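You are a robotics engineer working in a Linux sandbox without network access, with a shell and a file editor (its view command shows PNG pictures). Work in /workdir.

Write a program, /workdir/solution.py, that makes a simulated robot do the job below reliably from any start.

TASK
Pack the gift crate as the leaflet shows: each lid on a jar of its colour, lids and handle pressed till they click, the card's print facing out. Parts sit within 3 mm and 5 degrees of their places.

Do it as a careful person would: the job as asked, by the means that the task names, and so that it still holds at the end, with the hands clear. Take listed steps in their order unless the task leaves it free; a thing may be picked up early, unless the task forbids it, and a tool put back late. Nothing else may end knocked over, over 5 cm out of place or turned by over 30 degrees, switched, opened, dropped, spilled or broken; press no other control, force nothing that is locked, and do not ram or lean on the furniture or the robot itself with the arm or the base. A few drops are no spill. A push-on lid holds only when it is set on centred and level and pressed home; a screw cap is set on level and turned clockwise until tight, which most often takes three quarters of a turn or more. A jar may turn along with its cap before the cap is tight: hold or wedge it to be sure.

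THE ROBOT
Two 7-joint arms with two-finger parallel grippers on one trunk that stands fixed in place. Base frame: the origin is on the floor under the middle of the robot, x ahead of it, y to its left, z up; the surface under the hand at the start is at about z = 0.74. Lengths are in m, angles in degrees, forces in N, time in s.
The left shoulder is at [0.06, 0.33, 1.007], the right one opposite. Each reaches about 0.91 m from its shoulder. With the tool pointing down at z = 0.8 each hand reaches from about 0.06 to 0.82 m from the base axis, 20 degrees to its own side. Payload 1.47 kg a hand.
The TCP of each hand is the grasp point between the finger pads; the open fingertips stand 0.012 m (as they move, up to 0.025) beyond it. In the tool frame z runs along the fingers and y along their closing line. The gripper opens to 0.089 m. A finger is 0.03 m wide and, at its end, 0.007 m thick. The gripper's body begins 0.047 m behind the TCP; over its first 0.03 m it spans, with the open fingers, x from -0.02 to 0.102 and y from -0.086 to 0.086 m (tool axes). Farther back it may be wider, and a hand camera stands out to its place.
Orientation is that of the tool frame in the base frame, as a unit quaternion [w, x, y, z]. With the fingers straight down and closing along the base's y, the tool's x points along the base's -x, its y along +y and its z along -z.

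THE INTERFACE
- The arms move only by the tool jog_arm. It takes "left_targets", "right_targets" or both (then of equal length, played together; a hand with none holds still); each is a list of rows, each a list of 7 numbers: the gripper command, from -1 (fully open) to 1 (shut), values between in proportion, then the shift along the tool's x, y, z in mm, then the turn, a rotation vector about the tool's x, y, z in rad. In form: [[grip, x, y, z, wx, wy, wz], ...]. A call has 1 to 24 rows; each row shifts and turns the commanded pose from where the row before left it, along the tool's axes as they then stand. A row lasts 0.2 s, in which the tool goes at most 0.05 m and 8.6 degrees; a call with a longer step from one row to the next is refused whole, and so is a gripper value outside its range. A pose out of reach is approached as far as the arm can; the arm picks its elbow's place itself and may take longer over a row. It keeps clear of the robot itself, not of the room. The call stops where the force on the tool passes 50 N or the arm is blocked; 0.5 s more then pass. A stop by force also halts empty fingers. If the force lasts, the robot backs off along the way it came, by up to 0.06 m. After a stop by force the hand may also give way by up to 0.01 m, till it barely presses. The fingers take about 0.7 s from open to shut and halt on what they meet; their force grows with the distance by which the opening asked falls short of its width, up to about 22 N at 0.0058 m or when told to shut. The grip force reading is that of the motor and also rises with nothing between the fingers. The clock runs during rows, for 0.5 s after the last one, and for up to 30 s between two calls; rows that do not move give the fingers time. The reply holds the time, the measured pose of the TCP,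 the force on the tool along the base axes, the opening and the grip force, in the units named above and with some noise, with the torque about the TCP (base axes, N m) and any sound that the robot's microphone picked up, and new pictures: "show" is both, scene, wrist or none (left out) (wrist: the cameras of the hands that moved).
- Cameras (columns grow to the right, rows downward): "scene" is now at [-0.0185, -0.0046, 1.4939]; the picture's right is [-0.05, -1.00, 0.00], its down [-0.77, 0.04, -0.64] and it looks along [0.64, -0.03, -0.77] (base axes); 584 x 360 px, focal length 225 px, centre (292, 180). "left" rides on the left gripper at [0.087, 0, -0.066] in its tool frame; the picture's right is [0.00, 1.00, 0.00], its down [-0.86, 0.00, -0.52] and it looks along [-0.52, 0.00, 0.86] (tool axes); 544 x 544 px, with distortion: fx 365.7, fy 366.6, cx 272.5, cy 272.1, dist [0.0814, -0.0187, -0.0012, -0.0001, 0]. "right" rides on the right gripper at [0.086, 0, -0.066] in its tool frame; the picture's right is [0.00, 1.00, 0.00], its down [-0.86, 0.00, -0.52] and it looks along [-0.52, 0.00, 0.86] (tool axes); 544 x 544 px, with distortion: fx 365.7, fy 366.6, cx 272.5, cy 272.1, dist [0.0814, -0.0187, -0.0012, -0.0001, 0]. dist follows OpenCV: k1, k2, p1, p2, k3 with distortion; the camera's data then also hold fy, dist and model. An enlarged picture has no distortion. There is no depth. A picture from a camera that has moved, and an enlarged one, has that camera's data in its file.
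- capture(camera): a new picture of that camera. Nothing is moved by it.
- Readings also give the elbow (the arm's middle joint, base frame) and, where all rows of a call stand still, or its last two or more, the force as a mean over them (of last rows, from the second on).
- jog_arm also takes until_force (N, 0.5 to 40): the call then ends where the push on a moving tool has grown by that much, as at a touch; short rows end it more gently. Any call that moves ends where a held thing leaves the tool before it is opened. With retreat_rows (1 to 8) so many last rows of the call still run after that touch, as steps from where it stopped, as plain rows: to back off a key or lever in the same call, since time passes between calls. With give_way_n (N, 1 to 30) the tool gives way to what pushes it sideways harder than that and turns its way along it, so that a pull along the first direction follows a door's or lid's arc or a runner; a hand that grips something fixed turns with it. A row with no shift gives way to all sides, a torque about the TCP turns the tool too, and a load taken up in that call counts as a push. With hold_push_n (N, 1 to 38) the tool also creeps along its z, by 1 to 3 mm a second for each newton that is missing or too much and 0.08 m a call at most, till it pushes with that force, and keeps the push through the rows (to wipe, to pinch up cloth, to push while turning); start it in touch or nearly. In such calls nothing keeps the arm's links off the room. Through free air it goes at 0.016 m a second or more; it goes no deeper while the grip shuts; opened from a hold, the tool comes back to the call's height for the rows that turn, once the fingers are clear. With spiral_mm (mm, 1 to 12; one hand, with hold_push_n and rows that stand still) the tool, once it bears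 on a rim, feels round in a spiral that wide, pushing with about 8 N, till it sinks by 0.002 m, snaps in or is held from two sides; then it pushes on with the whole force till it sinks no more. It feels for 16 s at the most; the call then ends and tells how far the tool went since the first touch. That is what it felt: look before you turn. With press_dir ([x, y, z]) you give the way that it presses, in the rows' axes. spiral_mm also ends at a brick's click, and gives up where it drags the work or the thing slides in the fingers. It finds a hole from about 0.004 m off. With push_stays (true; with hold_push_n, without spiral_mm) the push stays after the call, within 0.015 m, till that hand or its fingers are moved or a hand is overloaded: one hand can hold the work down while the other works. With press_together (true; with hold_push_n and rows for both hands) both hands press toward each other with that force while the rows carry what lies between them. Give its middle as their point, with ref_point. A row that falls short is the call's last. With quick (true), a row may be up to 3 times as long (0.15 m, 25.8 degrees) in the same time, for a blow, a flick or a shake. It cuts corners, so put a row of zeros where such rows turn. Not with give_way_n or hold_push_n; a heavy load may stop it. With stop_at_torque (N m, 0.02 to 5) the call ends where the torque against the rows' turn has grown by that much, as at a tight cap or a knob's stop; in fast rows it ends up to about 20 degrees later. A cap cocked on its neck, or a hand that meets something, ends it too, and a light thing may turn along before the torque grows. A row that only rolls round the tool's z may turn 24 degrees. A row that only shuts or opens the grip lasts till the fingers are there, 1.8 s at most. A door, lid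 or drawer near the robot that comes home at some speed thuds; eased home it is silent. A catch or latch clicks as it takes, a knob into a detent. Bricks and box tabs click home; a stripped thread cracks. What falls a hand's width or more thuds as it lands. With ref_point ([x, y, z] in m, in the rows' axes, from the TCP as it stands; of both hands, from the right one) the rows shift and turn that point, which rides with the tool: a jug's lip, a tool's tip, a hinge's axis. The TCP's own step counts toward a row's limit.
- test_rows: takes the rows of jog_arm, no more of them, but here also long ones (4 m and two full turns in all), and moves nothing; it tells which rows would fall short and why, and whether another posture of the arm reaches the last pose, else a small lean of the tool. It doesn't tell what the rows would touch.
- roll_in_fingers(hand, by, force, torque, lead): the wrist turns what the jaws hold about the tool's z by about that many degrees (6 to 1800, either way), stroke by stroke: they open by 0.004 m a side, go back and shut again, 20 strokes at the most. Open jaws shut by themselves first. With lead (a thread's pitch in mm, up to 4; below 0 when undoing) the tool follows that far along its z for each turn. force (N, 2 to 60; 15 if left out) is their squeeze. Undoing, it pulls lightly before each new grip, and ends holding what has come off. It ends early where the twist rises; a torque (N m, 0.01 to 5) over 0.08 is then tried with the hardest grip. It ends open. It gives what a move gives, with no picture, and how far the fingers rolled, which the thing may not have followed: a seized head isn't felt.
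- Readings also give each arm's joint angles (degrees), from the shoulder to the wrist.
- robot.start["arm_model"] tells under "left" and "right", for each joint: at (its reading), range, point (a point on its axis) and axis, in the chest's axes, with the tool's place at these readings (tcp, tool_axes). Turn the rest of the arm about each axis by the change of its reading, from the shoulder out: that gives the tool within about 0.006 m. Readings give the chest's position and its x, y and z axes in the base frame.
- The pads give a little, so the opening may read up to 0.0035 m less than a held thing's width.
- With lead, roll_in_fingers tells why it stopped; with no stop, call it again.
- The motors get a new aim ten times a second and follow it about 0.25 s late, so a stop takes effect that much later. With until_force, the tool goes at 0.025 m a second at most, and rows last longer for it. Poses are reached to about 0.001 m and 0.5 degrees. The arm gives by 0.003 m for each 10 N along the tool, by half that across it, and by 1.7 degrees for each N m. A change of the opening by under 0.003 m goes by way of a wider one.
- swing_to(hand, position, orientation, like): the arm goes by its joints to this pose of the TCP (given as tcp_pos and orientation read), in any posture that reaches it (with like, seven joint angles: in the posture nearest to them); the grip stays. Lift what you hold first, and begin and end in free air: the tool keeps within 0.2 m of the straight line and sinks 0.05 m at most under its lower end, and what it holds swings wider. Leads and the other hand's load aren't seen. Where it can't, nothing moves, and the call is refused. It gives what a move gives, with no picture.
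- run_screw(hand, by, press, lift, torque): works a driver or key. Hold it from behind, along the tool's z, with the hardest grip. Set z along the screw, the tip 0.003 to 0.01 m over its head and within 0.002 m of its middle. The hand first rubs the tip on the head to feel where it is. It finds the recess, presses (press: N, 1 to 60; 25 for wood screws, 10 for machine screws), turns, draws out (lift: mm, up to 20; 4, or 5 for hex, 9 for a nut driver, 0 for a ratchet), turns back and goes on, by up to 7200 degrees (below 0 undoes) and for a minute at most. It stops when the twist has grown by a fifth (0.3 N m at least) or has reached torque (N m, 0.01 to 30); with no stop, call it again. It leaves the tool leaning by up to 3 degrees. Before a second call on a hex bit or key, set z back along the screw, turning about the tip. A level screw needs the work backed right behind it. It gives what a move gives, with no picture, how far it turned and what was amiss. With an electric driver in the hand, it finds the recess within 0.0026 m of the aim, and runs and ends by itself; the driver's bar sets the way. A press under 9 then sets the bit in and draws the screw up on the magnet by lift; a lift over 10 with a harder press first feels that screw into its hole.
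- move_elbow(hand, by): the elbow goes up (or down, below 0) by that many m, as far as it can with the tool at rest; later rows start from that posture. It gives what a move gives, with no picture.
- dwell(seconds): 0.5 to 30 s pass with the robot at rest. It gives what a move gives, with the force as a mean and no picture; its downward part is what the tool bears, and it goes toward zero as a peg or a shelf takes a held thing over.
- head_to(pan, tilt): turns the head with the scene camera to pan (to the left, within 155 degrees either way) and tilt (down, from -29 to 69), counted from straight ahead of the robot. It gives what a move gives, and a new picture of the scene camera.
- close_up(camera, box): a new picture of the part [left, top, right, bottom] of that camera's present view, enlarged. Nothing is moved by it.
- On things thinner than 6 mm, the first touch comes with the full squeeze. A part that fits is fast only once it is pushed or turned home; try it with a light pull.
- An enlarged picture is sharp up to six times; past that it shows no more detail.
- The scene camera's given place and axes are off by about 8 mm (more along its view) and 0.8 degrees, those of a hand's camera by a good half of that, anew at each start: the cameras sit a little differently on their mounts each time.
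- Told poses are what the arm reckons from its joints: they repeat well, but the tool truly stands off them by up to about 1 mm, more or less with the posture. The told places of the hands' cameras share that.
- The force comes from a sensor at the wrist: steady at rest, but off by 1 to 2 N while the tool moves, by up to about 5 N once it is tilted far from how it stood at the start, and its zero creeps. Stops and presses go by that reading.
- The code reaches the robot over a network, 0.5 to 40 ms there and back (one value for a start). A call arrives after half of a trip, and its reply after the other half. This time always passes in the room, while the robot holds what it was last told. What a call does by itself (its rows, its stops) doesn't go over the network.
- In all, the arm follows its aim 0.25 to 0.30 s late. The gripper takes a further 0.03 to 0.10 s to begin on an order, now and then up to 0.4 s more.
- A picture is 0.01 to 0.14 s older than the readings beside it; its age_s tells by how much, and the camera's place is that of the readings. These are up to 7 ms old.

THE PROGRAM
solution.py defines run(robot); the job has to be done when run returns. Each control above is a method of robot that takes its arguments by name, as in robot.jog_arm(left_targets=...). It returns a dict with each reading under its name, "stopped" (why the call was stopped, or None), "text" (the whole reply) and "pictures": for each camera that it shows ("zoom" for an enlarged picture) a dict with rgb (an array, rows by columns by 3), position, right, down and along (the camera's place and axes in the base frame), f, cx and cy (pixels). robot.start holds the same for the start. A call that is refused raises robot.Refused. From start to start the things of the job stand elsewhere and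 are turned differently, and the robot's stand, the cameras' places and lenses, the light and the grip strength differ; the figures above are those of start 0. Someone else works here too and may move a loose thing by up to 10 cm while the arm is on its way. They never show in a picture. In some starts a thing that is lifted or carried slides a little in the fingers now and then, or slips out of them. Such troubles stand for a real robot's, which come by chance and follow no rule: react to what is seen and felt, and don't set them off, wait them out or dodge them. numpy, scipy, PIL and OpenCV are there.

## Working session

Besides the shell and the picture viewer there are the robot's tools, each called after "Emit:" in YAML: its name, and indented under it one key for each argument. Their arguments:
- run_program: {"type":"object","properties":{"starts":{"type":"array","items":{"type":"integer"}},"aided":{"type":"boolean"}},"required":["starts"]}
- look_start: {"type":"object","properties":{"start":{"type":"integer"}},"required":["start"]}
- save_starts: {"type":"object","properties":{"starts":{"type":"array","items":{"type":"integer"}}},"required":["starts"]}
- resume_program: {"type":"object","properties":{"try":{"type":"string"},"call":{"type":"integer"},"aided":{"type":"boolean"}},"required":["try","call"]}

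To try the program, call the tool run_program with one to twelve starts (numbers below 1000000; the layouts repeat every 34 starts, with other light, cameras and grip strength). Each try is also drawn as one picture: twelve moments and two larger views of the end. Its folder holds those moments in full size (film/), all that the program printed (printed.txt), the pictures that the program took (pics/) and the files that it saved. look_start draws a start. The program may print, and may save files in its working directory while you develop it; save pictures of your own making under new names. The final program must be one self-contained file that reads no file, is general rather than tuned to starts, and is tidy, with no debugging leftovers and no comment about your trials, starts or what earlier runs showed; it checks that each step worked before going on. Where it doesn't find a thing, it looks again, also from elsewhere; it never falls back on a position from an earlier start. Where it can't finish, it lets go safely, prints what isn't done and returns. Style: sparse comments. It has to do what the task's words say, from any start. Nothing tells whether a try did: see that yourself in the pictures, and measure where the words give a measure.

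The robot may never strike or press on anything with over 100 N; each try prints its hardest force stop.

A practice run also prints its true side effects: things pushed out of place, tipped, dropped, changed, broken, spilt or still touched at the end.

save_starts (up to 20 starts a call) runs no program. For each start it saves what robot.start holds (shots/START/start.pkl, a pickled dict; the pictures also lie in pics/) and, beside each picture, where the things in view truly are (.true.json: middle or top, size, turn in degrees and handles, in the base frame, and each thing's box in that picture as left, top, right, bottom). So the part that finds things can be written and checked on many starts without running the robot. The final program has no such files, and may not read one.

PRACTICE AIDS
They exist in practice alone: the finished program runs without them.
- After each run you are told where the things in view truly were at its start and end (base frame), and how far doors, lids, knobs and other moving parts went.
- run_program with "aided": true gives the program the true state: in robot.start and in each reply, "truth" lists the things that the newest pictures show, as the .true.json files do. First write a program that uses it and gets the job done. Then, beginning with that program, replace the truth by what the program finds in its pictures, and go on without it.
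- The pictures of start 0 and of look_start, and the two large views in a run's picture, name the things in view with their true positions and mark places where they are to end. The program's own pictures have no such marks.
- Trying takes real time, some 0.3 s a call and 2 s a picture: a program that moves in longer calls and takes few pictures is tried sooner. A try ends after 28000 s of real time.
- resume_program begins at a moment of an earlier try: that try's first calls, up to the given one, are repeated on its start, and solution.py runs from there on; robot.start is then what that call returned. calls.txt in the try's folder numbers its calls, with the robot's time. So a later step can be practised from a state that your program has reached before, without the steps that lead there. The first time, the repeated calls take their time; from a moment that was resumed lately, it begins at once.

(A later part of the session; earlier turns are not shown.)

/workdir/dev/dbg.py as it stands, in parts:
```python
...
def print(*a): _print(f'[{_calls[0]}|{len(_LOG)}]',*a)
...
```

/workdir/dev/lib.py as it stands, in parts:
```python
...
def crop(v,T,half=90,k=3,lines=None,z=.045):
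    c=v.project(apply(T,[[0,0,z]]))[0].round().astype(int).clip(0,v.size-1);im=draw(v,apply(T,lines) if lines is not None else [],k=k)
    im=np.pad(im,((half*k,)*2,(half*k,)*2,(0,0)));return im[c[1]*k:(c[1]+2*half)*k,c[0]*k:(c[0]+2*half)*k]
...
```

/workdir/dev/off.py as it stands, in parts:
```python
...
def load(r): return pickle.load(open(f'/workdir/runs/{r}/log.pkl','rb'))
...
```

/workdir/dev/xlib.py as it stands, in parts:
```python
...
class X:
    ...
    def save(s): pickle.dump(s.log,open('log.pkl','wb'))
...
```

```bash
cd /workdir; cat dev/p2_arm.py; cat dev/mock.py; cat dev/t47.py; cat runs/033_start29/printed.txt
```

```text
# ---------------------------------------------------------------- arms

MAX_OPENING = 0.0888
STRETCH = (0.19, 0.646)
ROLL_LIMIT = 158
TOUCH, LIGHT_TOUCH = 4, 2.5
FELL_SHORT = "fell short"


class Trouble(Exception):
    """A step did not work; it may be tried again."""


class Lost(Trouble):
    def __init__(self, part, why):
        super().__init__(f"the {part} {why}")
        self.part = part


def tool_pose(position, yaw, tilt=0.0):
    """Fingers down, turned about the vertical, then tilted about their closing line."""
    return frame(position) @ turn("z", yaw) @ DOWN @ turn("y", tilt)


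def yaw_and_swing(T):
    q = Rotation.from_matrix((T @ DOWN)[:3, :3]).as_quat()
    yaw = np.degrees(2 * np.arctan2(q[2], q[3]))
    return yaw, rotvec(turn("z", -yaw) @ T @ DOWN)


def between(A, B, extra_turn=0, step=0.045):
    """Poses from A (left out) to B; whatever is upright in the hand at both ends stays so."""
    (ya, sa), (yb, sb) = yaw_and_swing(A), yaw_and_swing(B)
    spin = wrap(yb - ya) + extra_turn
    angle = np.hypot(spin, np.degrees(np.linalg.norm(sb - sa)))
    n = int(max(1, np.ceil(apart(A, B)[0] / step - 1e-6), np.ceil(angle / 7.5)))
    return [frame(A[:3, 3] + f * (B[:3, 3] - A[:3, 3])) @ turn("z", ya + f * spin)
            @ twist([0, 0, 0, *(sa + f * (sb - sa))]) @ DOWN for f in np.arange(1, n + 1) / n]


class Arm:
    def __init__(self, robot, side, readings):
        self.robot, self.side, self.readings = robot, side, readings
        self.sign = 1 if side == "left" else -1
        self.shoulder = np.array(readings["chest position"]) + robot.start["arm_model"][side]["point"][0]
        self.rest = tool_pose((0.34, 0.53 if side == "left" else -0.60, 1.03), 130 * self.sign)
        self.ready = tool_pose((0.42, 0.22 * self.sign, 1.05), 100 * self.sign)
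        self.camera = None
        self.aim = self.pose
        self.command = -1.0
        self.heard = ""
        self.load = self.grip = None
        self.barred = []

    @property
    def pose(self):
        w, x, y, z = self.readings[self.side + "_orientation"]
        return frame(self.readings[self.side + "_tcp_pos"], Rotation.from_quat([x, y, z, w]).as_matrix())

    @property
    def opening(self):
        return self.readings[self.side + "_width"]

    @property
    def load_pose(self):
        return self.pose @ inverse(self.grip.pose)

    @property
    def points(self):
        """The skin of the hand and of its load, in the tool's axes."""
        points = hand_points(round(self.opening, 3))
        return np.vstack([points, apply(inverse(self.grip.pose), self.load.shape.skin)]) if self.load else points

    def posture(self, T):
        """Distance from shoulder to wrist, and the last joint's angle, with the elbow up."""
        x, y, z = (T[:3, 3] - 0.247 * T[:3, 2] - self.shoulder) @ T[:3, :3]
        return np.hypot(z, np.hypot(x, y) - 0.0757), self.sign * np.degrees(np.arctan2(y, x))

    def drawn_in(self, T):
        inward = unit((self.shoulder - T[:3, 3]) * [1, 1, 0])
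        for _ in range(6):
            T = frame(inward * max(0, self.posture(T)[0] - STRETCH[1] + 0.001)) @ T
        return T

    def note(self, reply):
        self.readings.update({k: v for k, v in reply.items() if k != "pictures"})
        self.heard += str(reply.get("heard", ""))
        if self.load and (self.opening < 0.5 * self.grip.width or "left the tool" in str(reply.get("stopped"))):
            self.load.pose, self.aim = self.load_pose, self.pose
            lost, self.load = self.load, None
            raise Lost(lost, "slipped out of the fingers")
        return reply

    def follow(self, poses, **options):
        """Runs through the poses; returns why the arm stopped, if it did."""
        poses = [T for A, B in zip([self.aim] + poses, poses) for T in between(A, B, step=0.049)]
        for i in range(0, len(poses), 24):
            rows = []
            for T in poses[i:i + 24]:
                step = inverse(self.aim) @ T
                rows.append([self.command, *(step[:3, 3] * 1000).tolist(), *rotvec(step).tolist()])
                self.aim = T
            reply = self.note(self.robot.jog_arm(**{self.side + "_targets": rows}, **options))
            miss = inverse(self.aim) @ self.pose
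            if reply["stopped"] or np.greater(apart(self.aim, self.pose), (0.012, 5)).any():
                self.aim = self.pose
                return reply["stopped"] or FELL_SHORT
            self.aim = self.aim @ twist(0.5 * np.r_[miss[:3, 3], rotvec(miss)])
        return None

    def move(self, T, step=0.045, **options):
        return self.follow(between(self.aim, T, step=step), **options)

    def column(self, T, step):
        """Poses straight up or down to T, bent inward only where the arm is too short."""
        heights = self.aim[2, 3] - T[2, 3]
        base = T if heights > 0 else shift(z=-heights) @ self.aim
        return [self.drawn_in(shift(z=h) @ base) for h in np.linspace(heights, 0, int(abs(heights) / step) + 2)[1:]]

    def lower(self, T, force=TOUCH, step=0.004):
        return self.follow(self.column(T, step), until_force=force)

    def lift(self, height, step=0.01):
        return self.follow(self.column(shift(z=height) @ self.aim, step))

    def feel_along(self, poses):
        """Goes through the poses, yielding to what it meets at its side; returns whether it was held up from below."""
        short = np.zeros(3)
        for T in poses:
            if self.move(frame(short) @ T, step=0.002, until_force=TOUCH):
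                short = (self.pose - T)[:3, 3]
                if short[2] > 0.002:
                    return True
        return False

    def rub(self, way):
        self.move(frame(way) @ self.aim, step=0.003, hold_push_n=3, press_dir=(-self.aim[2, :3]).tolist())
        self.aim = self.pose

    def move_over(self, T):
        if self.move(self.drawn_in(shift(z=max(0, self.aim[2, 3] - T[2, 3])) @ T)):
            self.barred.append(T)
            raise Trouble("the hand did not get to its pose")

    def settle(self, T, tolerance=0.0005):
        for _ in range(4):
            if np.less(apart(self.pose, T), (tolerance, 0.4)).all():
                return
            if self.move(T, step=0.02):
                raise Trouble("the hand did not get to its pose")

    def raise_elbow(self):
        """Rows let the elbow drift outward, where it could meet the wall."""
        with suppress(self.robot.Refused):
            self.note(self.robot.move_elbow(hand=self.side, by=0.2))

    def swing(self, T):
        wrist = T[:3, 3] - 0.247 * T[:3, 2] - self.shoulder
        like = [-self.sign * np.degrees(np.arctan2(wrist[1], wrist[0])), 10, 0, 100, 0, 75, self.posture(T)[1]]
        x, y, z, w = Rotation.from_matrix(T[:3, :3]).as_quat().tolist()
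        self.note(self.robot.swing_to(hand=self.side, position=T[:3, 3].tolist(), orientation=[w, x, y, z],
                                      like=[float(a) for a in like]))
        self.aim = self.pose

    def open_to(self, opening):
        before, self.command = self.command, float(np.clip(1 - 2 * opening / MAX_OPENING, -1, 1))
        if self.command != before:
            self.note(self.robot.jog_arm(**{self.side + "_targets": [[self.command, 0, 0, 0, 0, 0, 0]]}))

# logic test without pictures: perception replaced by the truth
from lib import *
class Refused(Exception): pass
class Mock:
    Refused=Refused
    def __init__(s):
        s.T={'left':tool_pose((.41,.21,1.03),0),'right':tool_pose((.43,-.17,1.06),0)};s.w={'left':.0888,'right':.0888};s.n=0;s.pk=None
        pic=dict(right=[1,0,0],down=[0,1,0],along=[0,0,1],position=[0,0,0])
        s.start={**FR.start,**s.rd(),'chest position':[0,0,1.007],'pictures':{'left':pic,'right':pic}}
    def rd(s,**k):
        d={'stopped':None,'t':0,**k};s.n+=1
        for h in s.T:
            x,y,z,w=Rotation.from_matrix(s.T[h][:3,:3]).as_quat();d[h+'_orientation']=[w,x,y,z];d[h+'_tcp_pos']=s.T[h][:3,3].tolist();d[h+'_width']=s.w[h]
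        return d
    def jog_arm(s,left_targets=None,right_targets=None,until_force=None):
        h='left' if left_targets else 'right';arm=s.pk.arms[h=='right'];rows=left_targets or right_targets;assert len(rows)<=24
        for r in rows:
            assert np.linalg.norm(r[1:4])<=50 and np.linalg.norm(r[4:])<np.radians(8.6),r
            s.T[h]=s.T[h]@twist([*np.divide(r[1:4],1000),*r[4:]]);s.w[h]=max((1-r[0])*.0444,s.hold.get(h,0) if r[0]>-1 else 0)
            if until_force and arm.load:
                P=s.T[h]@inverse(arm.grip.pose);g=[p for st in s.pk.steps for p in st if not p.part and str(p)==str(arm.load) and np.linalg.norm((s.pk.bench.crate.pose@p.pose-P)[:2,3])<.004]
                z=(s.pk.bench.crate.pose@g[0].pose)[2,3] if g else TABLE
                if P[2,3]<z: s.T[h]=shift(z=z-P[2,3])@s.T[h];return s.rd(stopped='touch',heard='snap')
        return s.rd()
    def swing_to(s,hand,position,orientation,like):
        s.T[hand]=frame(position,Rotation.from_quat(orientation[1:]+orientation[:1]).as_matrix());return s.rd()
    def move_elbow(s,**k): return s.rd()
    hold={}
class P2(Packer):
    def look(s,arm,wide=True):
        if wide and not arm.load: arm.open_to(MAX_OPENING)
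        return type('V',(),{'shows':lambda s,p:np.ones(len(p),bool)})()
    def get_bearings(s,pan): s.park()
    def survey(s,*a): pass
    def look_at_tray(s,*a,**k): pass
    def look_again(s,lost): s.park()
    def confirm(s,*a): pass
    def measure_crate(s,*a): pass
    def measure_packed(s,place,v):
        if place.shape is LID and not getattr(s,'once',0): s.once=1;s.settle_in(place,shift(.003)@place.part.pose)
        return True
    def measure_load(s,*a,**k): pass
    def show_load(s,arm):
        try: Packer.show_load(s,arm)
        except (AttributeError,TypeError):
            o=s.other(arm);print('  show: clearance',round(clearance(apply(o.pose,o.points),hand_solids(arm.pose,arm.opening),.2),3),np.round(o.posture(o.pose),2),np.round(arm.posture(arm.pose),2))
    def take(s,part,pick): s.robot.hold[pick.arm.side]=pick.grip.width;return Packer.take(s,part,pick)
    def put_down(s,arm,T): print('put down',arm.load,T[:2,3]);Packer.put_down(s,arm,T)
    def hand_over(s,arm,*a): print("hand over",arm.load);Packer.hand_over(s,arm,*a)
Bench.update=lambda s,v:None
def mock(s):
    P=true_parts(one(s));R=Mock();pk=P2(R);R.pk=pk;B=pk.bench
    for a in pk.arms:a.camera.mount=frame((.087,0,-.066),np.array([[0,1,0],[-.855,0,-.519],[-.519,0,.855]]).T)
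    B.crate=P[0];B.trays=[Part(sh,p.pose) for sh,p in zip(TRAYS,[p for p in P if p.shape is TRAY])];B.furniture=[P[-1],Part(WALL,frame(P[-1].pose[:3,3]))];B.parts=[p for p in P[1:] if p.shape not in(TRAY,LEAFLET)]
    for sh,c in B.missing():
        xy=max(((x,y) for x in np.arange(.35,.6,.03) for y in np.arange(-.4,.3,.03)),key=lambda p:clearance(np.array([[*p,.75]]),B.solids(),.2));B.parts.append(Part(sh,shift(*xy,TABLE),c))
    return pk
if __name__=='__main__':
  for s in map(int,sys.argv[1:]):
    pk=mock(s);t=time.time();pk.work();print(s,'calls',pk.robot.n,round(time.time()-t))
from lib import *
import lib
arms=fake_arms();steps=leaflet_steps()
def cost(shape,goal,so,grips):
    return min(g.cost+putting(a,shape,goal,g,so)[0] for a in arms for g in grips if slant(g.pose)<32)
JG=HANDLING[JAR].grips
for x,y,yaw in [(.70,-.1,0),(.70,-.03,0),(.70,0.03,0),(.72,-.03,0),(.70,0,30),(.70,0,-45),(.70,0,-90),(.73,0,-90),(.73,0,90),(.70,-.03,180),(.40,0,-90),(.40,0,0)]:
    C=shift(x,y,TABLE)@turn('z',yaw);lx=max(.8375,apply(C,CRATE.skin)[:,0].max()+.01);LF=shift(lx,y,TABLE);base=CRATE.at(C)+LEAFLET.at(LF)+WALL.at(LF);out=[]
    order=[p for st in steps for p in sorted(st,key=lambda p:-np.linalg.norm((apply(C,p.pose[:3,3])-arms[0].shoulder)[:2]))]
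    so=list(base)
    for pl in order:
        out.append(f"{pl.shape.name[0]}{cost(pl.shape,C@pl.pose,so,JG if pl.shape is JAR else HANDLING[pl.shape].grips):.0f}");so+=pl.shape.at(C@pl.pose)
    print(x,y,yaw,f'{max(farness(arms,Part(JAR,C@p.pose)) for p in steps[2]):.3f}',' '.join(out),flush=True)
Looking again: the crate was not found.
Trying again: no card is in sight and in reach.
Stopped: too many tries.
Not packed: card.
```

```bash
cd /workdir; ls runs/033_start29 runs/033_start29/film; ls runs/033_start29/pics | wc -l;  ls runs/033_start29/pics | tail -80 | tr '\n' ' '; tail -5 runs/033_start29/calls.txt | cut -c1-250
```

```text
runs/033_start29:
calls.txt
film
film.png
pics
printed.txt
solution.py

runs/033_start29/film:
00_0s.png
01_45s.png
02_99s.png
03_161s.png
04_254s.png
05_394s.png
06_545s.png
07_711s.png
08_882s.png
09_1089s.png
10_1356s.png
11_1655s.png
188
510_right.json 510_right.png 520_right.json 520_right.png 538_right.json 538_right.png 545_right.json 545_right.png 556_right.json 556_right.png 572_right.json 572_right.png 583_right.json 583_right.png 596_right.json 596_right.png 614_left.json 614_left.png 624_left.json 624_left.png 634_left.json 634_left.png 649_left.json 649_left.png 658_left.json 658_left.png 669_left.json 669_left.png 683_left.json 683_left.png 689_left.json 689_left.png 702_left.json 702_left.png 717_left.json 717_left.png 721_left.json 721_left.png 725_left.json 725_left.png 733_left.json 733_left.png 753_left.json 753_left.png 757_left.json 757_left.png 761_left.json 761_left.png 770_right.json 770_right.png 788_left.json 788_left.png 797_right.json 797_right.png 815_zoom.json 815_zoom.png 816_zoom.json 816_zoom.png 817_zoom.json 817_zoom.png 818_zoom.json 818_zoom.png 819_zoom.json 819_zoom.png 825_right.json 825_right.png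 849_right.json 849_right.png 870_left.json 870_left.png 892_right.json 892_right.png 917_left.json 917_left.png 943_right.json 943_right.png 965_left.json 965_left.png 991_right.json 991_right.png 998 1648.8 s jog_arm
999 1649.6 s jog_arm
1000 1650.5 s move_elbow
1001 1653.4 s jog_arm
1002 1654.8 s swing_to
```

View /workdir/runs/033_start20/film.png

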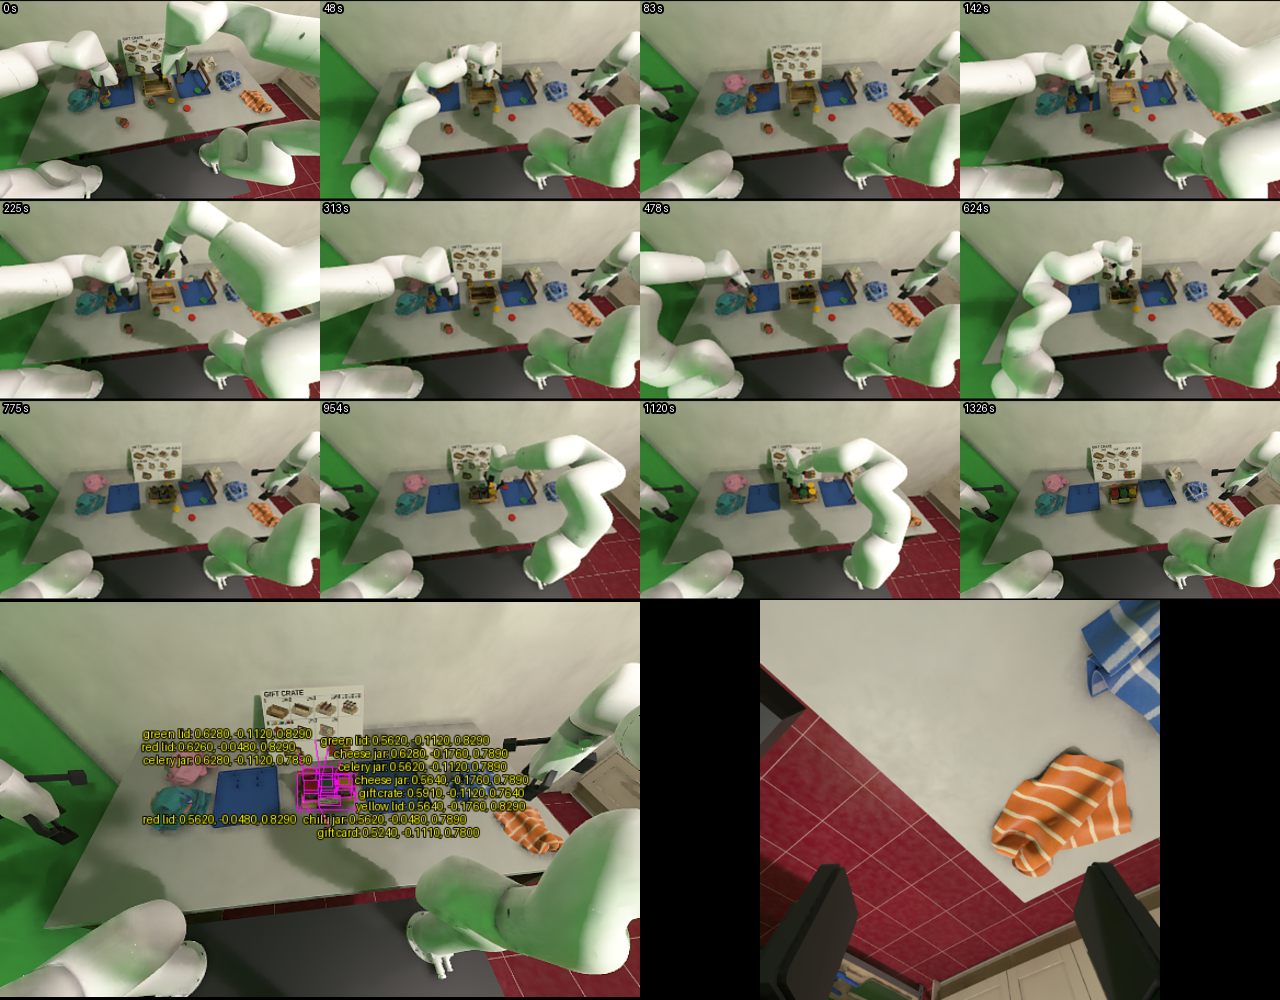

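```bash
cd /workdir; cat > dev/endm.py <<'E'
import sys,glob,re,os
from PIL import Image,ImageDraw
ds=sys.argv[1:];W=400;ims=[]
for d in ds:
    f=sorted([p for p in glob.glob(f'/workdir/runs/{d}/pics/*.png') if 'left' in p or 'right' in p],key=lambda p:int(os.path.basename(p).split('_')[0]))[-3:]
    row=[]
    for p in f:
        im=Image.open(p).convert('RGB').crop((72,72,472,472));ImageDraw.Draw(im).text((3,3),d+' '+os.path.basename(p),fill=(255,0,255));row.append(im)
    ims.append(row)
M=Image.new('RGB',(W*3,W*len(ims)))
for i,r in enumerate(ims):
    for j,im in enumerate(r):M.paste(im,(j*W,i*W))
M.save('/workdir/pics/m.png')
E
python dev/endm.py 033_start20 033_start21 033_start22; cp pics/m.png pics/m1.png;python dev/endm.py 033_start23 033_start24 033_start25; cp pics/m.png pics/m2.png;python dev/endm.py 033_start26 033_start27 033_start28; cp pics/m.png pics/m3.png
```

```text
(no output)
```

View /workdir/pics/m1.png

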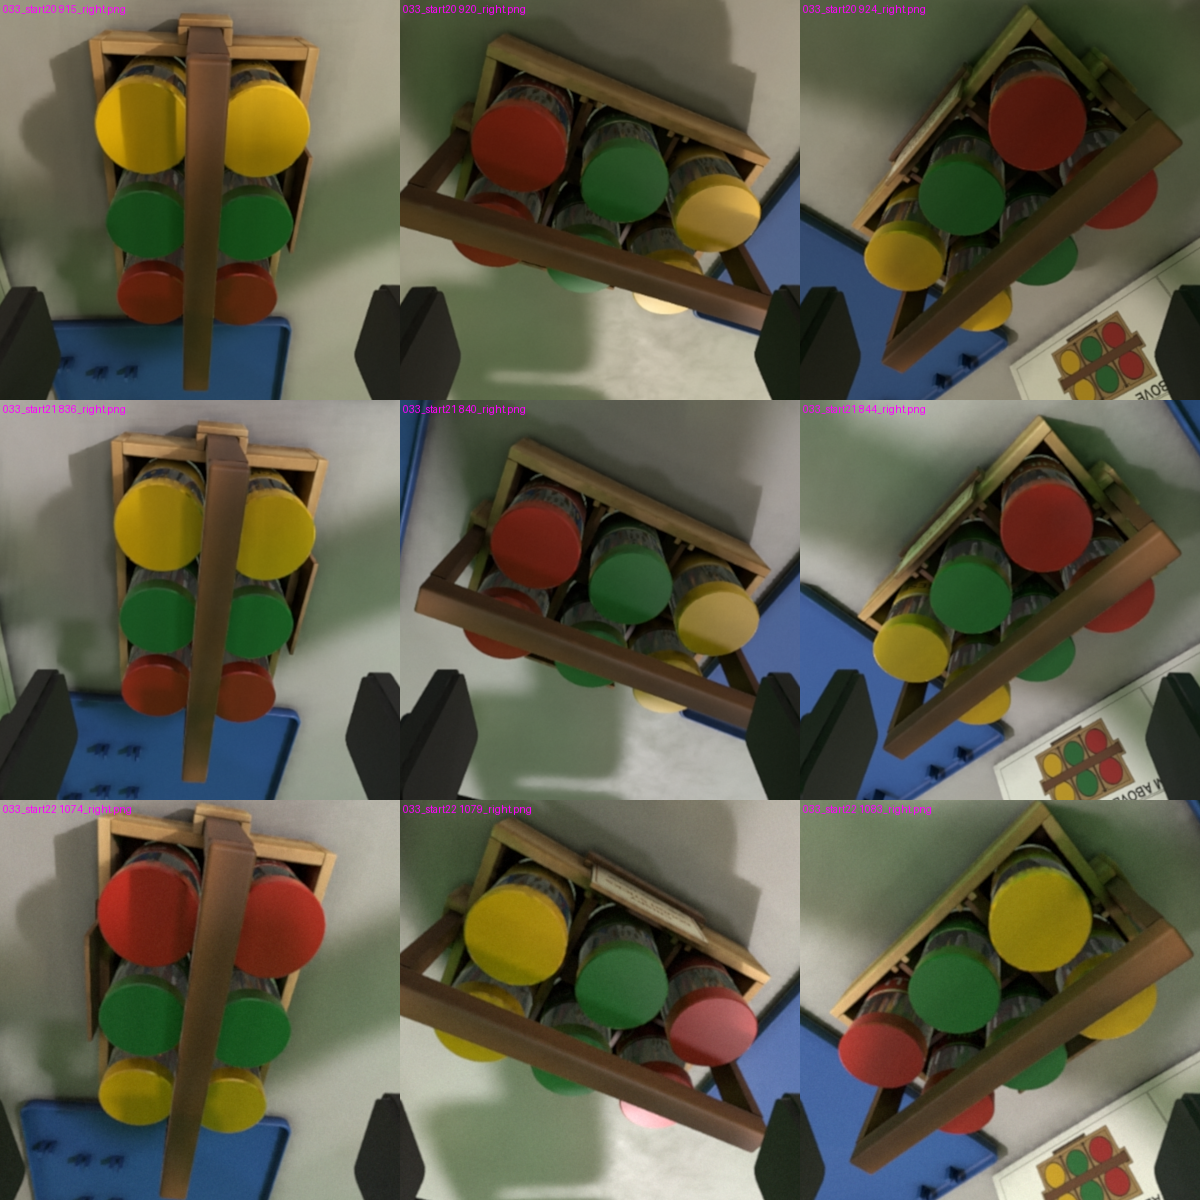

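View /workdir/pics/m2.png

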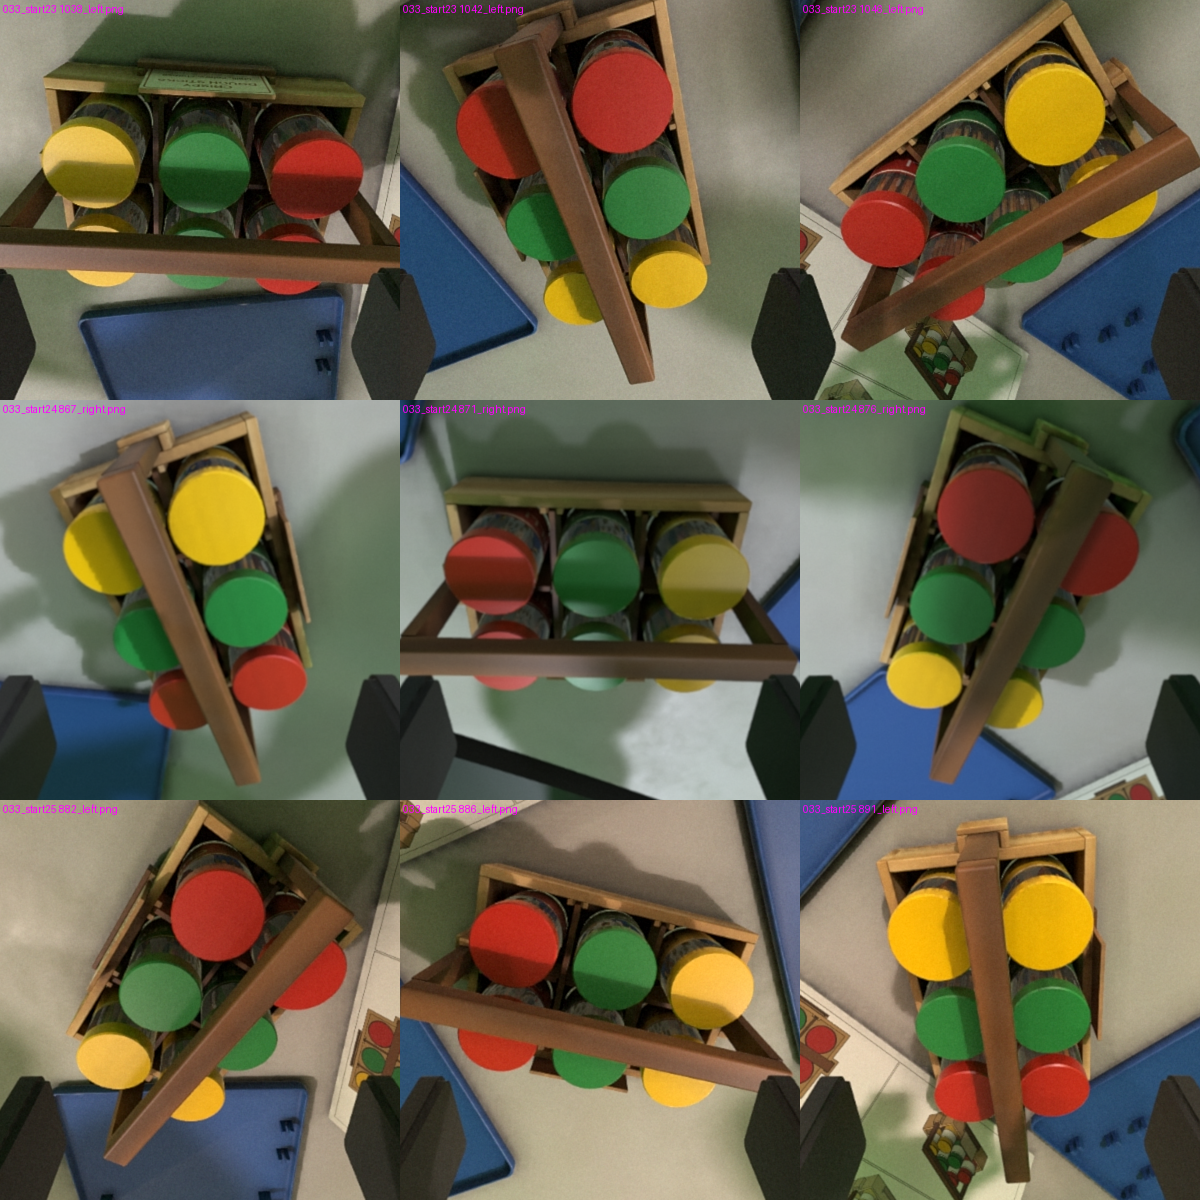

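View /workdir/pics/m3.png

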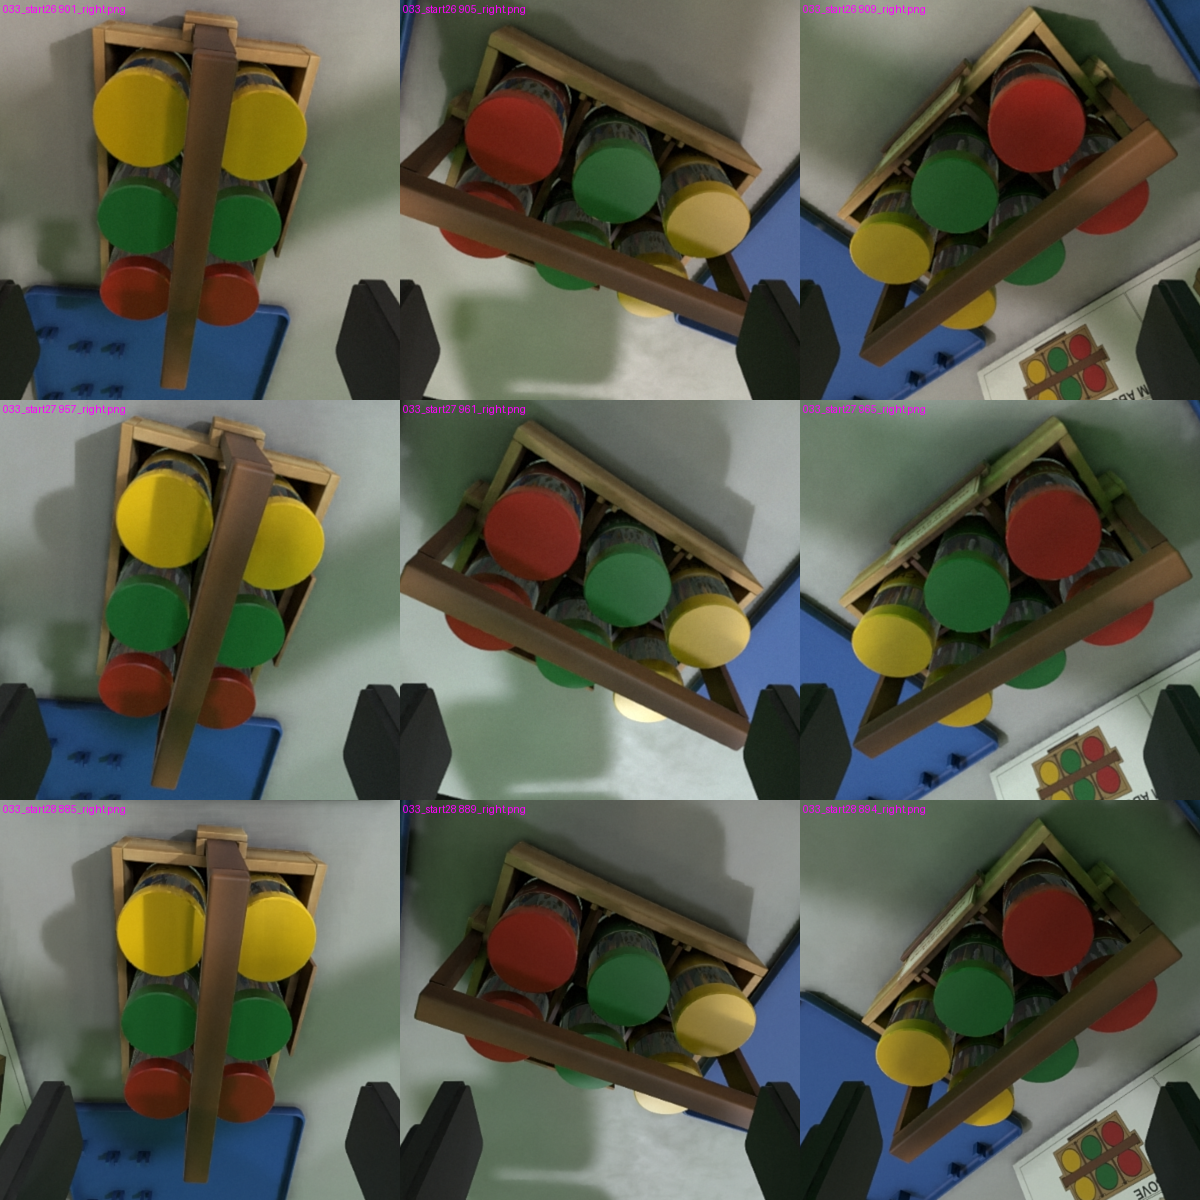

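```bash
cd /workdir; sed -n 765,1002p runs/033_start29/calls.txt | awk '{printf "%s:%s:%s ", $1,$2,$4}' | sed 's/jog_arm/j/g' | fold -w 220; cd dev; cat lib.py | head -80; python - <<'E'
import json,glob,os
for p in sorted(glob.glob('/workdir/runs/033_start29/pics/*.json'),key=lambda p:int(os.path.basename(p).split('_')[0]))[-17:]:
    d=json.load(open(p));print(os.path.basename(p),d.get('position'),d.get('along'))
E
```

```text
765:1227.7:dwell 766:1227.7:capture 767:1257.5:j 768:1258.8:j 769:1259.6:j 770:1262.0:j 771:1262.7:j 772:1263.5:j 773:1264.2:j 774:1265.0:j 775:1265.8:j 776:1267.7:j 777:1268.5:j 778:1269.3:j 779:1270.0:j 780:1271.2:j 78
1:1272.3:j 782:1273.9:j 783:1275.5:move_elbow 784:1280.9:j 785:1281.6:j 786:1285.6:swing_to 787:1287.6:j 788:1288.6:dwell 789:1288.7:capture 790:1290.1:j 791:1294.3:swing_to 792:1297.0:j 793:1297.8:j 794:1298.5:j 795:129
9.3:j 796:1302.3:j 797:1303.6:j 798:1304.6:j 799:1306.2:j 800:1307.5:j 801:1312.0:swing_to 802:1313.3:j 803:1317.1:swing_to 804:1318.9:j 805:1322.7:swing_to 806:1324.7:j 807:1325.5:j 808:1326.2:j 809:1327.3:dwell 810:132
7.3:capture 811:1331.7:swing_to 812:1333.9:j 813:1334.6:j 814:1335.4:j 815:1338.4:j 816:1339.1:j 817:1339.9:j 818:1340.7:j 819:1341.4:j 820:1342.4:j 821:1343.3:j 822:1344.9:j 823:1347.0:j 824:1351.3:swing_to 825:1352.7:j
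 826:1356.4:swing_to 827:1358.3:j 828:1362.2:swing_to 829:1364.1:j 830:1365.2:dwell 831:1365.2:capture 832:1370.2:swing_to 833:1372.2:j 834:1373.1:j 835:1373.9:j 836:1374.6:j 837:1377.6:j 838:1378.4:j 839:1379.1:j 840:13
79.9:j 841:1380.6:j 842:1381.6:j 843:1382.6:j 844:1384.1:j 845:1385.5:j 846:1389.9:swing_to 847:1391.3:j 848:1395.0:swing_to 849:1396.8:j 850:1400.7:swing_to 851:1402.8:j 852:1403.6:j 853:1404.3:j 854:1405.1:j 855:1406.2
:dwell 856:1406.2:capture 857:1410.6:swing_to 858:1412.6:j 859:1413.3:j 860:1414.1:j 861:1414.9:j 862:1417.8:j 863:1418.6:j 864:1419.3:j 865:1420.1:j 866:1420.9:j 867:1421.8:j 868:1422.8:j 869:1424.3:j 870:1426.5:j 871:1
431.5:swing_to 872:1432.8:j 873:1436.6:swing_to 874:1438.5:j 875:1442.3:swing_to 876:1444.3:j 877:1445.0:j 878:1445.8:j 879:1446.6:j 880:1447.6:dwell 881:1447.6:capture 882:1451.9:swing_to 883:1453.8:j 884:1454.6:j 885:1
455.4:j 886:1456.1:j 887:1459.1:j 888:1459.9:j 889:1460.8:j 890:1461.8:j 891:1463.3:j 892:1464.7:j 893:1469.1:swing_to 894:1470.5:j 895:1474.3:swing_to 896:1476.0:j 897:1479.8:swing_to 898:1481.9:j 899:1482.6:j 900:1483.
4:j 901:1484.2:j 902:1485.2:dwell 903:1485.2:capture 904:1489.6:swing_to 905:1491.6:j 906:1492.4:j 907:1493.1:j 908:1493.9:j 909:1496.9:j 910:1497.7:j 911:1498.5:j 912:1499.2:j 913:1500.0:j 914:1501.1:j 915:1502.1:j 916:
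1503.7:j 917:1505.0:j 918:1509.3:swing_to 919:1510.7:j 920:1514.4:swing_to 921:1516.3:j 922:1520.1:swing_to 923:1522.0:j 924:1522.8:j 925:1523.6:j 926:1524.3:j 927:1525.4:dwell 928:1525.4:capture 929:1529.7:swing_to 930:
1531.6:j 931:1532.4:j 932:1533.1:j 933:1533.9:j 934:1536.8:j 935:1537.6:j 936:1538.4:j 937:1539.5:j 938:1540.5:j 939:1542.0:j 940:1543.4:j 941:1547.8:swing_to 942:1549.2:j 943:1553.0:swing_to 944:1554.7:j 945:1558.5:swin
g_to 946:1560.5:j 947:1561.3:j 948:1562.0:j 949:1562.8:j 950:1563.8:dwell 951:1563.9:capture 952:1568.3:swing_to 953:1570.4:j 954:1571.2:j 955:1571.9:j 956:1572.7:j 957:1575.7:j 958:1576.4:j 959:1577.2:j 960:1577.9:j 961
:1579.1:j 962:1580.0:j 963:1581.6:j 964:1583.0:j 965:1587.2:swing_to 966:1588.6:j 967:1592.4:swing_to 968:1594.2:j 969:1598.1:swing_to 970:1600.0:j 971:1600.8:j 972:1601.5:j 973:1602.3:j 974:1603.3:dwell 975:1603.4:captu
re 976:1607.6:swing_to 977:1609.7:j 978:1610.5:j 979:1611.2:j 980:1612.0:j 981:1615.0:j 982:1615.7:j 983:1616.7:j 984:1617.7:j 985:1619.2:j 986:1620.7:j 987:1625.2:swing_to 988:1626.5:j 989:1630.3:swing_to 990:1631.2:mov
e_elbow 991:1634.4:j 992:1635.3:j 993:1640.7:j 994:1641.4:j 995:1645.3:j 996:1646.3:j 997:1647.9:j 998:1648.8:j 999:1649.6:j 1000:1650.5:move_elbow 1001:1653.4:j 1002:1654.8:swing_to # dev: load the program's parts into one namespace
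import glob,sys,os,time,pickle
_src=''.join(open(f).read() for f in sorted(glob.glob('/workdir/dev/p[0-9]_*.py')))
open('/tmp/prog.py','w').write(_src)
def note(*a): pass
exec(compile(_src,'/tmp/prog.py','exec'))
from ds import *
from mont import mont
np.set_printoptions(suppress=True,linewidth=200,precision=4)
def tool_of(e):
    st=e['state'];w,x,y,z=st[e['h']+'_orientation'];return frame(st[e['h']+'_tcp_pos'],Rotation.from_quat([x,y,z,w]).as_matrix())
def views_of(L):
    cams={'scene':Camera('scene'),'right':Camera('right',inverse(tool_of(L[5]))@told_pose(L[5]['pic'])),'left':Camera('left',inverse(tool_of(L[11]))@told_pose(L[11]['pic']))};V=[]
    for e in L:
        body=[] if e['h']=='scene' else [s.at(tool_of(e)) for s in finger_solids(e['state'][e['h']+'_width'])]
        V.append(View(cams[e['h']],e['pic'],body,None if e['h']=='scene' else tool_of(e)))
    return cams,V
def truth_of(L):
    out=[];
    for e in L[:1]:
        for t in e['truth']:
            c=t['centre'];T=frame((c[0],c[1],t['foot_top_z'][0]))@turn('z',t['yaw'])
            if t['name']=='gift crate':T=T@shift(0,.0036,0)
            out.append((t['name'],T))
    return out
def ortho(v,T,xr,yr,res):
    x,y=np.meshgrid(np.arange(*xr,res),np.arange(yr[1],yr[0],-res))
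    uv=v.project(apply(T,np.stack([x,y,0*x],-1))).astype(np.float32)
    return cv2.remap(v.rgb,uv[...,0],uv[...,1],cv2.INTER_CUBIC).clip(0,255).astype(np.uint8)
def draw(v,pts,col=(255,0,255),im=None,k=1):
    if im is None: im=cv2.resize(v.rgb.astype(np.uint8),None,fx=k,fy=k,interpolation=cv2.INTER_CUBIC)
    if len(pts):
        for u in (v.project(pts)+.5)*k-.5: cv2.circle(im,tuple(int(round(a*16)) for a in u),10,col,-1,cv2.LINE_AA,4)
    return im
def calibrated(s,L=None):
    L=L or one(s);cams,V=views_of(L);c=pickle.load(open('/workdir/dev/cal.pkl','rb'))[s]
    for n in cams: cams[n].error=c.get(n,np.zeros(6))
    return L,cams,V,c['crate']
def grid_on(im,xr,yr,res,step=.01):
    im=im.astype(np.uint8).copy();g=im.copy()
    for u in np.arange(np.ceil(xr[0]/step-1e-6),xr[1]/step)*step:
        x=int(round((u-xr[0])/res));cv2.line(g,(x,0),(x,im.shape[0]),(0,255,255),1)
        for a in(im,g):cv2.putText(a,f'{u*1000:.0f}',(x+2,im.shape[0]-4),0,.35,(0,0,255))
    for v in np.arange(np.ceil(yr[0]/step-1e-6),yr[1]/step)*step:
        y=int(round((yr[1]-v)/res));cv2.line(g,(0,y),(im.shape[1],y),(0,255,255),1)
        for a in(im,g):cv2.putText(a,f'{v*1000:.0f}',(2,y-2),0,.35,(0,0,255))
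    return cv2.addWeighted(im,.75,g,.25,0)

def true_parts(L):
    P=[]
    for n,T in truth_of(L):
        sh={'gift crate':CRATE,'long divider':LONG,'short divider':SHORT,'gift card':CARD}.get(n) or (JAR if 'jar' in n else LID)
        if sh is SHORT:T=T@turn('z',-90)
        P.append(Part(sh,T,{'chilli':'red','celery':'green','cheese':'yellow'}.get(n.split()[0],n.split()[0]) if sh in(JAR,LID) else ''))
    card=[p for p in P if p.shape is CARD][0];t2=card.pose@inverse(CLIPS[1][1][1]);t1=P[1].pose@inverse(CLIPS[0][0][1])
    return P+[Part(HANDLE,t2@CLIPS[1][0][1]),Part(TRAY,t1),Part(TRAY,t2),Part(LEAFLET,shift(round(t2[0,3]/.05-.2)*.05+.01+.177,round((t2[1,3]+.04)/.05)*.05-.04+.28,TABLE))]
def ground_of(P):
    def ground(T):
        T=T.copy();T[2,3]=TABLE+TRAY_FLOOR*any((np.abs(apply(inverse(p.pose),T[:3,3])[:2])<(.14,.125)).all() for p in P if p.shape is TRAY);return T
    return ground
SH={s.name:s for s in(CRATE,TRAY,LEAFLET,WALL,LONG,SHORT,CARD,HANDLE,JAR,LID)}
def runlog(name): return pickle.load(open(f'/workdir/runs/{name}/log.pkl','rb'))
def view_of(e):
    c=Camera(e['side'],e['mount']);c.error=e['error'];c.white=e['white']
    return View(c,e['pic'],[s.at(e['tool']) for s in finger_solids(e['opening'])],e['tool'])
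def bench_of(e):
    B=Bench([]);B.crate=Part(CRATE,e['crate'])
    for n,c,T,pl in e['parts']:
        p=Part(SH[n],T,c,place=pl);(B.trays if n=='tray' else B.furniture if n in('leaflet','wall') else B.parts).append(p)
    return B
def overlay(e,k=1,load=True):
    v=view_of(e);B=bench_of(e);im=None;own=SH[e['load'][0]].at(e['tool']@e['grasp']) if e['load'] else []
    for p in [B.crate]+B.parts:
        im=draw(v,apply(p.pose,p.shape.outline(p.pose,v,B.screens(p)+own)[0]),(255,0,255),im,k)
    if e['load'] and load:
        T=e['tool']@e['grasp'];im=draw(v,apply(T,SH[e['load'][0]].outline(T,v)[0]),(0,255,255),im,k)
    return im
def show(items,cols=3,k=1):
    ims=[];lab=[];cache={}
    for n,i in items:
788_left.json [0.4397, 0.167, 1.1683] [0.0019, -0.8312, -0.5559]
797_right.json [0.6447, 0.096, 1.0647] [0.0656, -0.3588, -0.9311]
815_zoom.json [-0.0253, -0.0277, 1.4912] [0.5788, -0.2097, -0.788]
816_zoom.json [-0.0253, -0.0277, 1.4912] [0.5788, -0.2097, -0.788]
817_zoom.json [-0.0253, -0.0278, 1.4912] [0.5788, -0.2097, -0.788]
818_zoom.json [-0.0253, -0.0277, 1.4912] [0.5788, -0.2097, -0.788]
819_zoom.json [-0.0253, -0.0277, 1.4912] [0.5788, -0.2097, -0.788]
825_right.json [0.7297, -0.347, 0.9226] [-0.0031, 0.7801, -0.6256]
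849_right.json [0.4298, -0.1447, 1.0525] [0.1636, 0.7771, -0.6078]
870_left.json [0.4317, 0.1417, 1.0502] [0.1636, -0.7793, -0.6049]
892_right.json [0.4304, -0.1454, 1.0513] [0.1592, 0.782, -0.6026]
917_left.json [0.4325, 0.1418, 1.0496] [0.1624, -0.7797, -0.6048]
943_right.json [0.4306, -0.1448, 1.0528] [0.161, 0.7769, -0.6087]
965_left.json [0.4325, 0.1418, 1.0513] [0.1568, -0.7756, -0.6113]
991_right.json [0.4309, -0.1447, 1.0522] [0.1615, 0.7795, -0.6052]
1014_left.json [0.4318, 0.1415, 1.0505] [0.1609, -0.7798, -0.605]
1039_right.json [0.4302, -0.1442, 1.0522] [0.1657, 0.7746, -0.6104]
```

```bash
cd /workdir; python - <<'E'
from PIL import Image,ImageDraw
fs=['770_right','788_left','797_right','825_right','849_right','870_left','892_right','917_left','943_right']
M=Image.new('RGB',(1200,1200))
for i,f in enumerate(fs):
    im=Image.open(f'runs/033_start29/pics/{f}.png').convert('RGB').resize((400,400));ImageDraw.Draw(im).text((3,3),f,fill=(255,0,255));M.paste(im,(i%3*400,i//3*400))
M.save('pics/m.png')
E
```

```text
(no output)
```

View /workdir/pics/m.png

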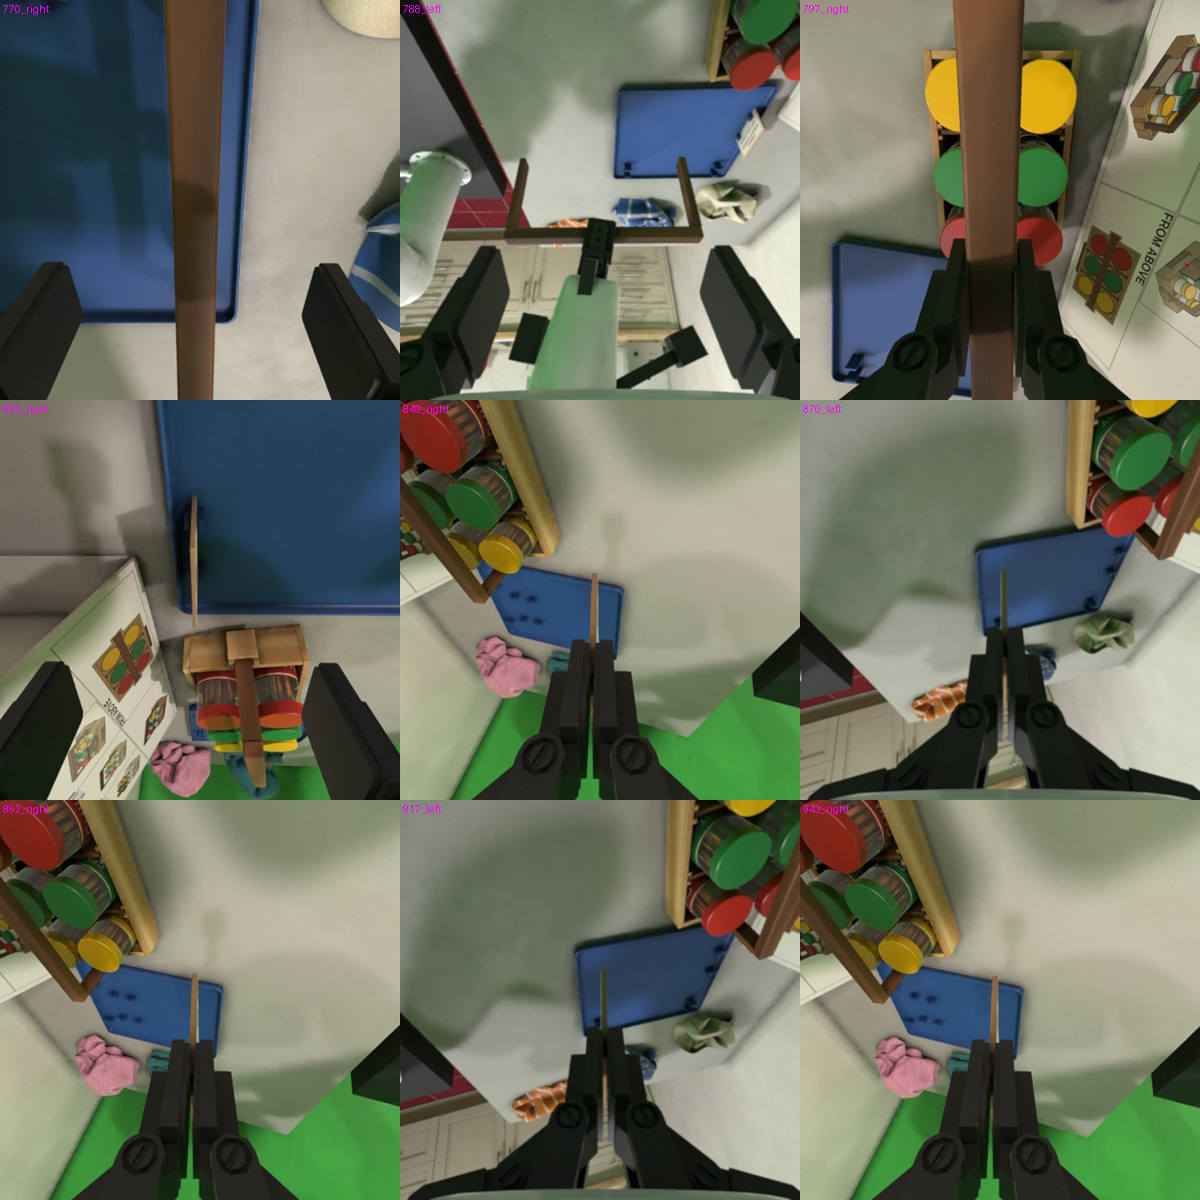

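Emit:
save_starts:
  starts: [29]

```text
shots/29: start.pkl, pics/000_scene.true.json, pics/000_right.true.json, pics/000_left.true.json
```

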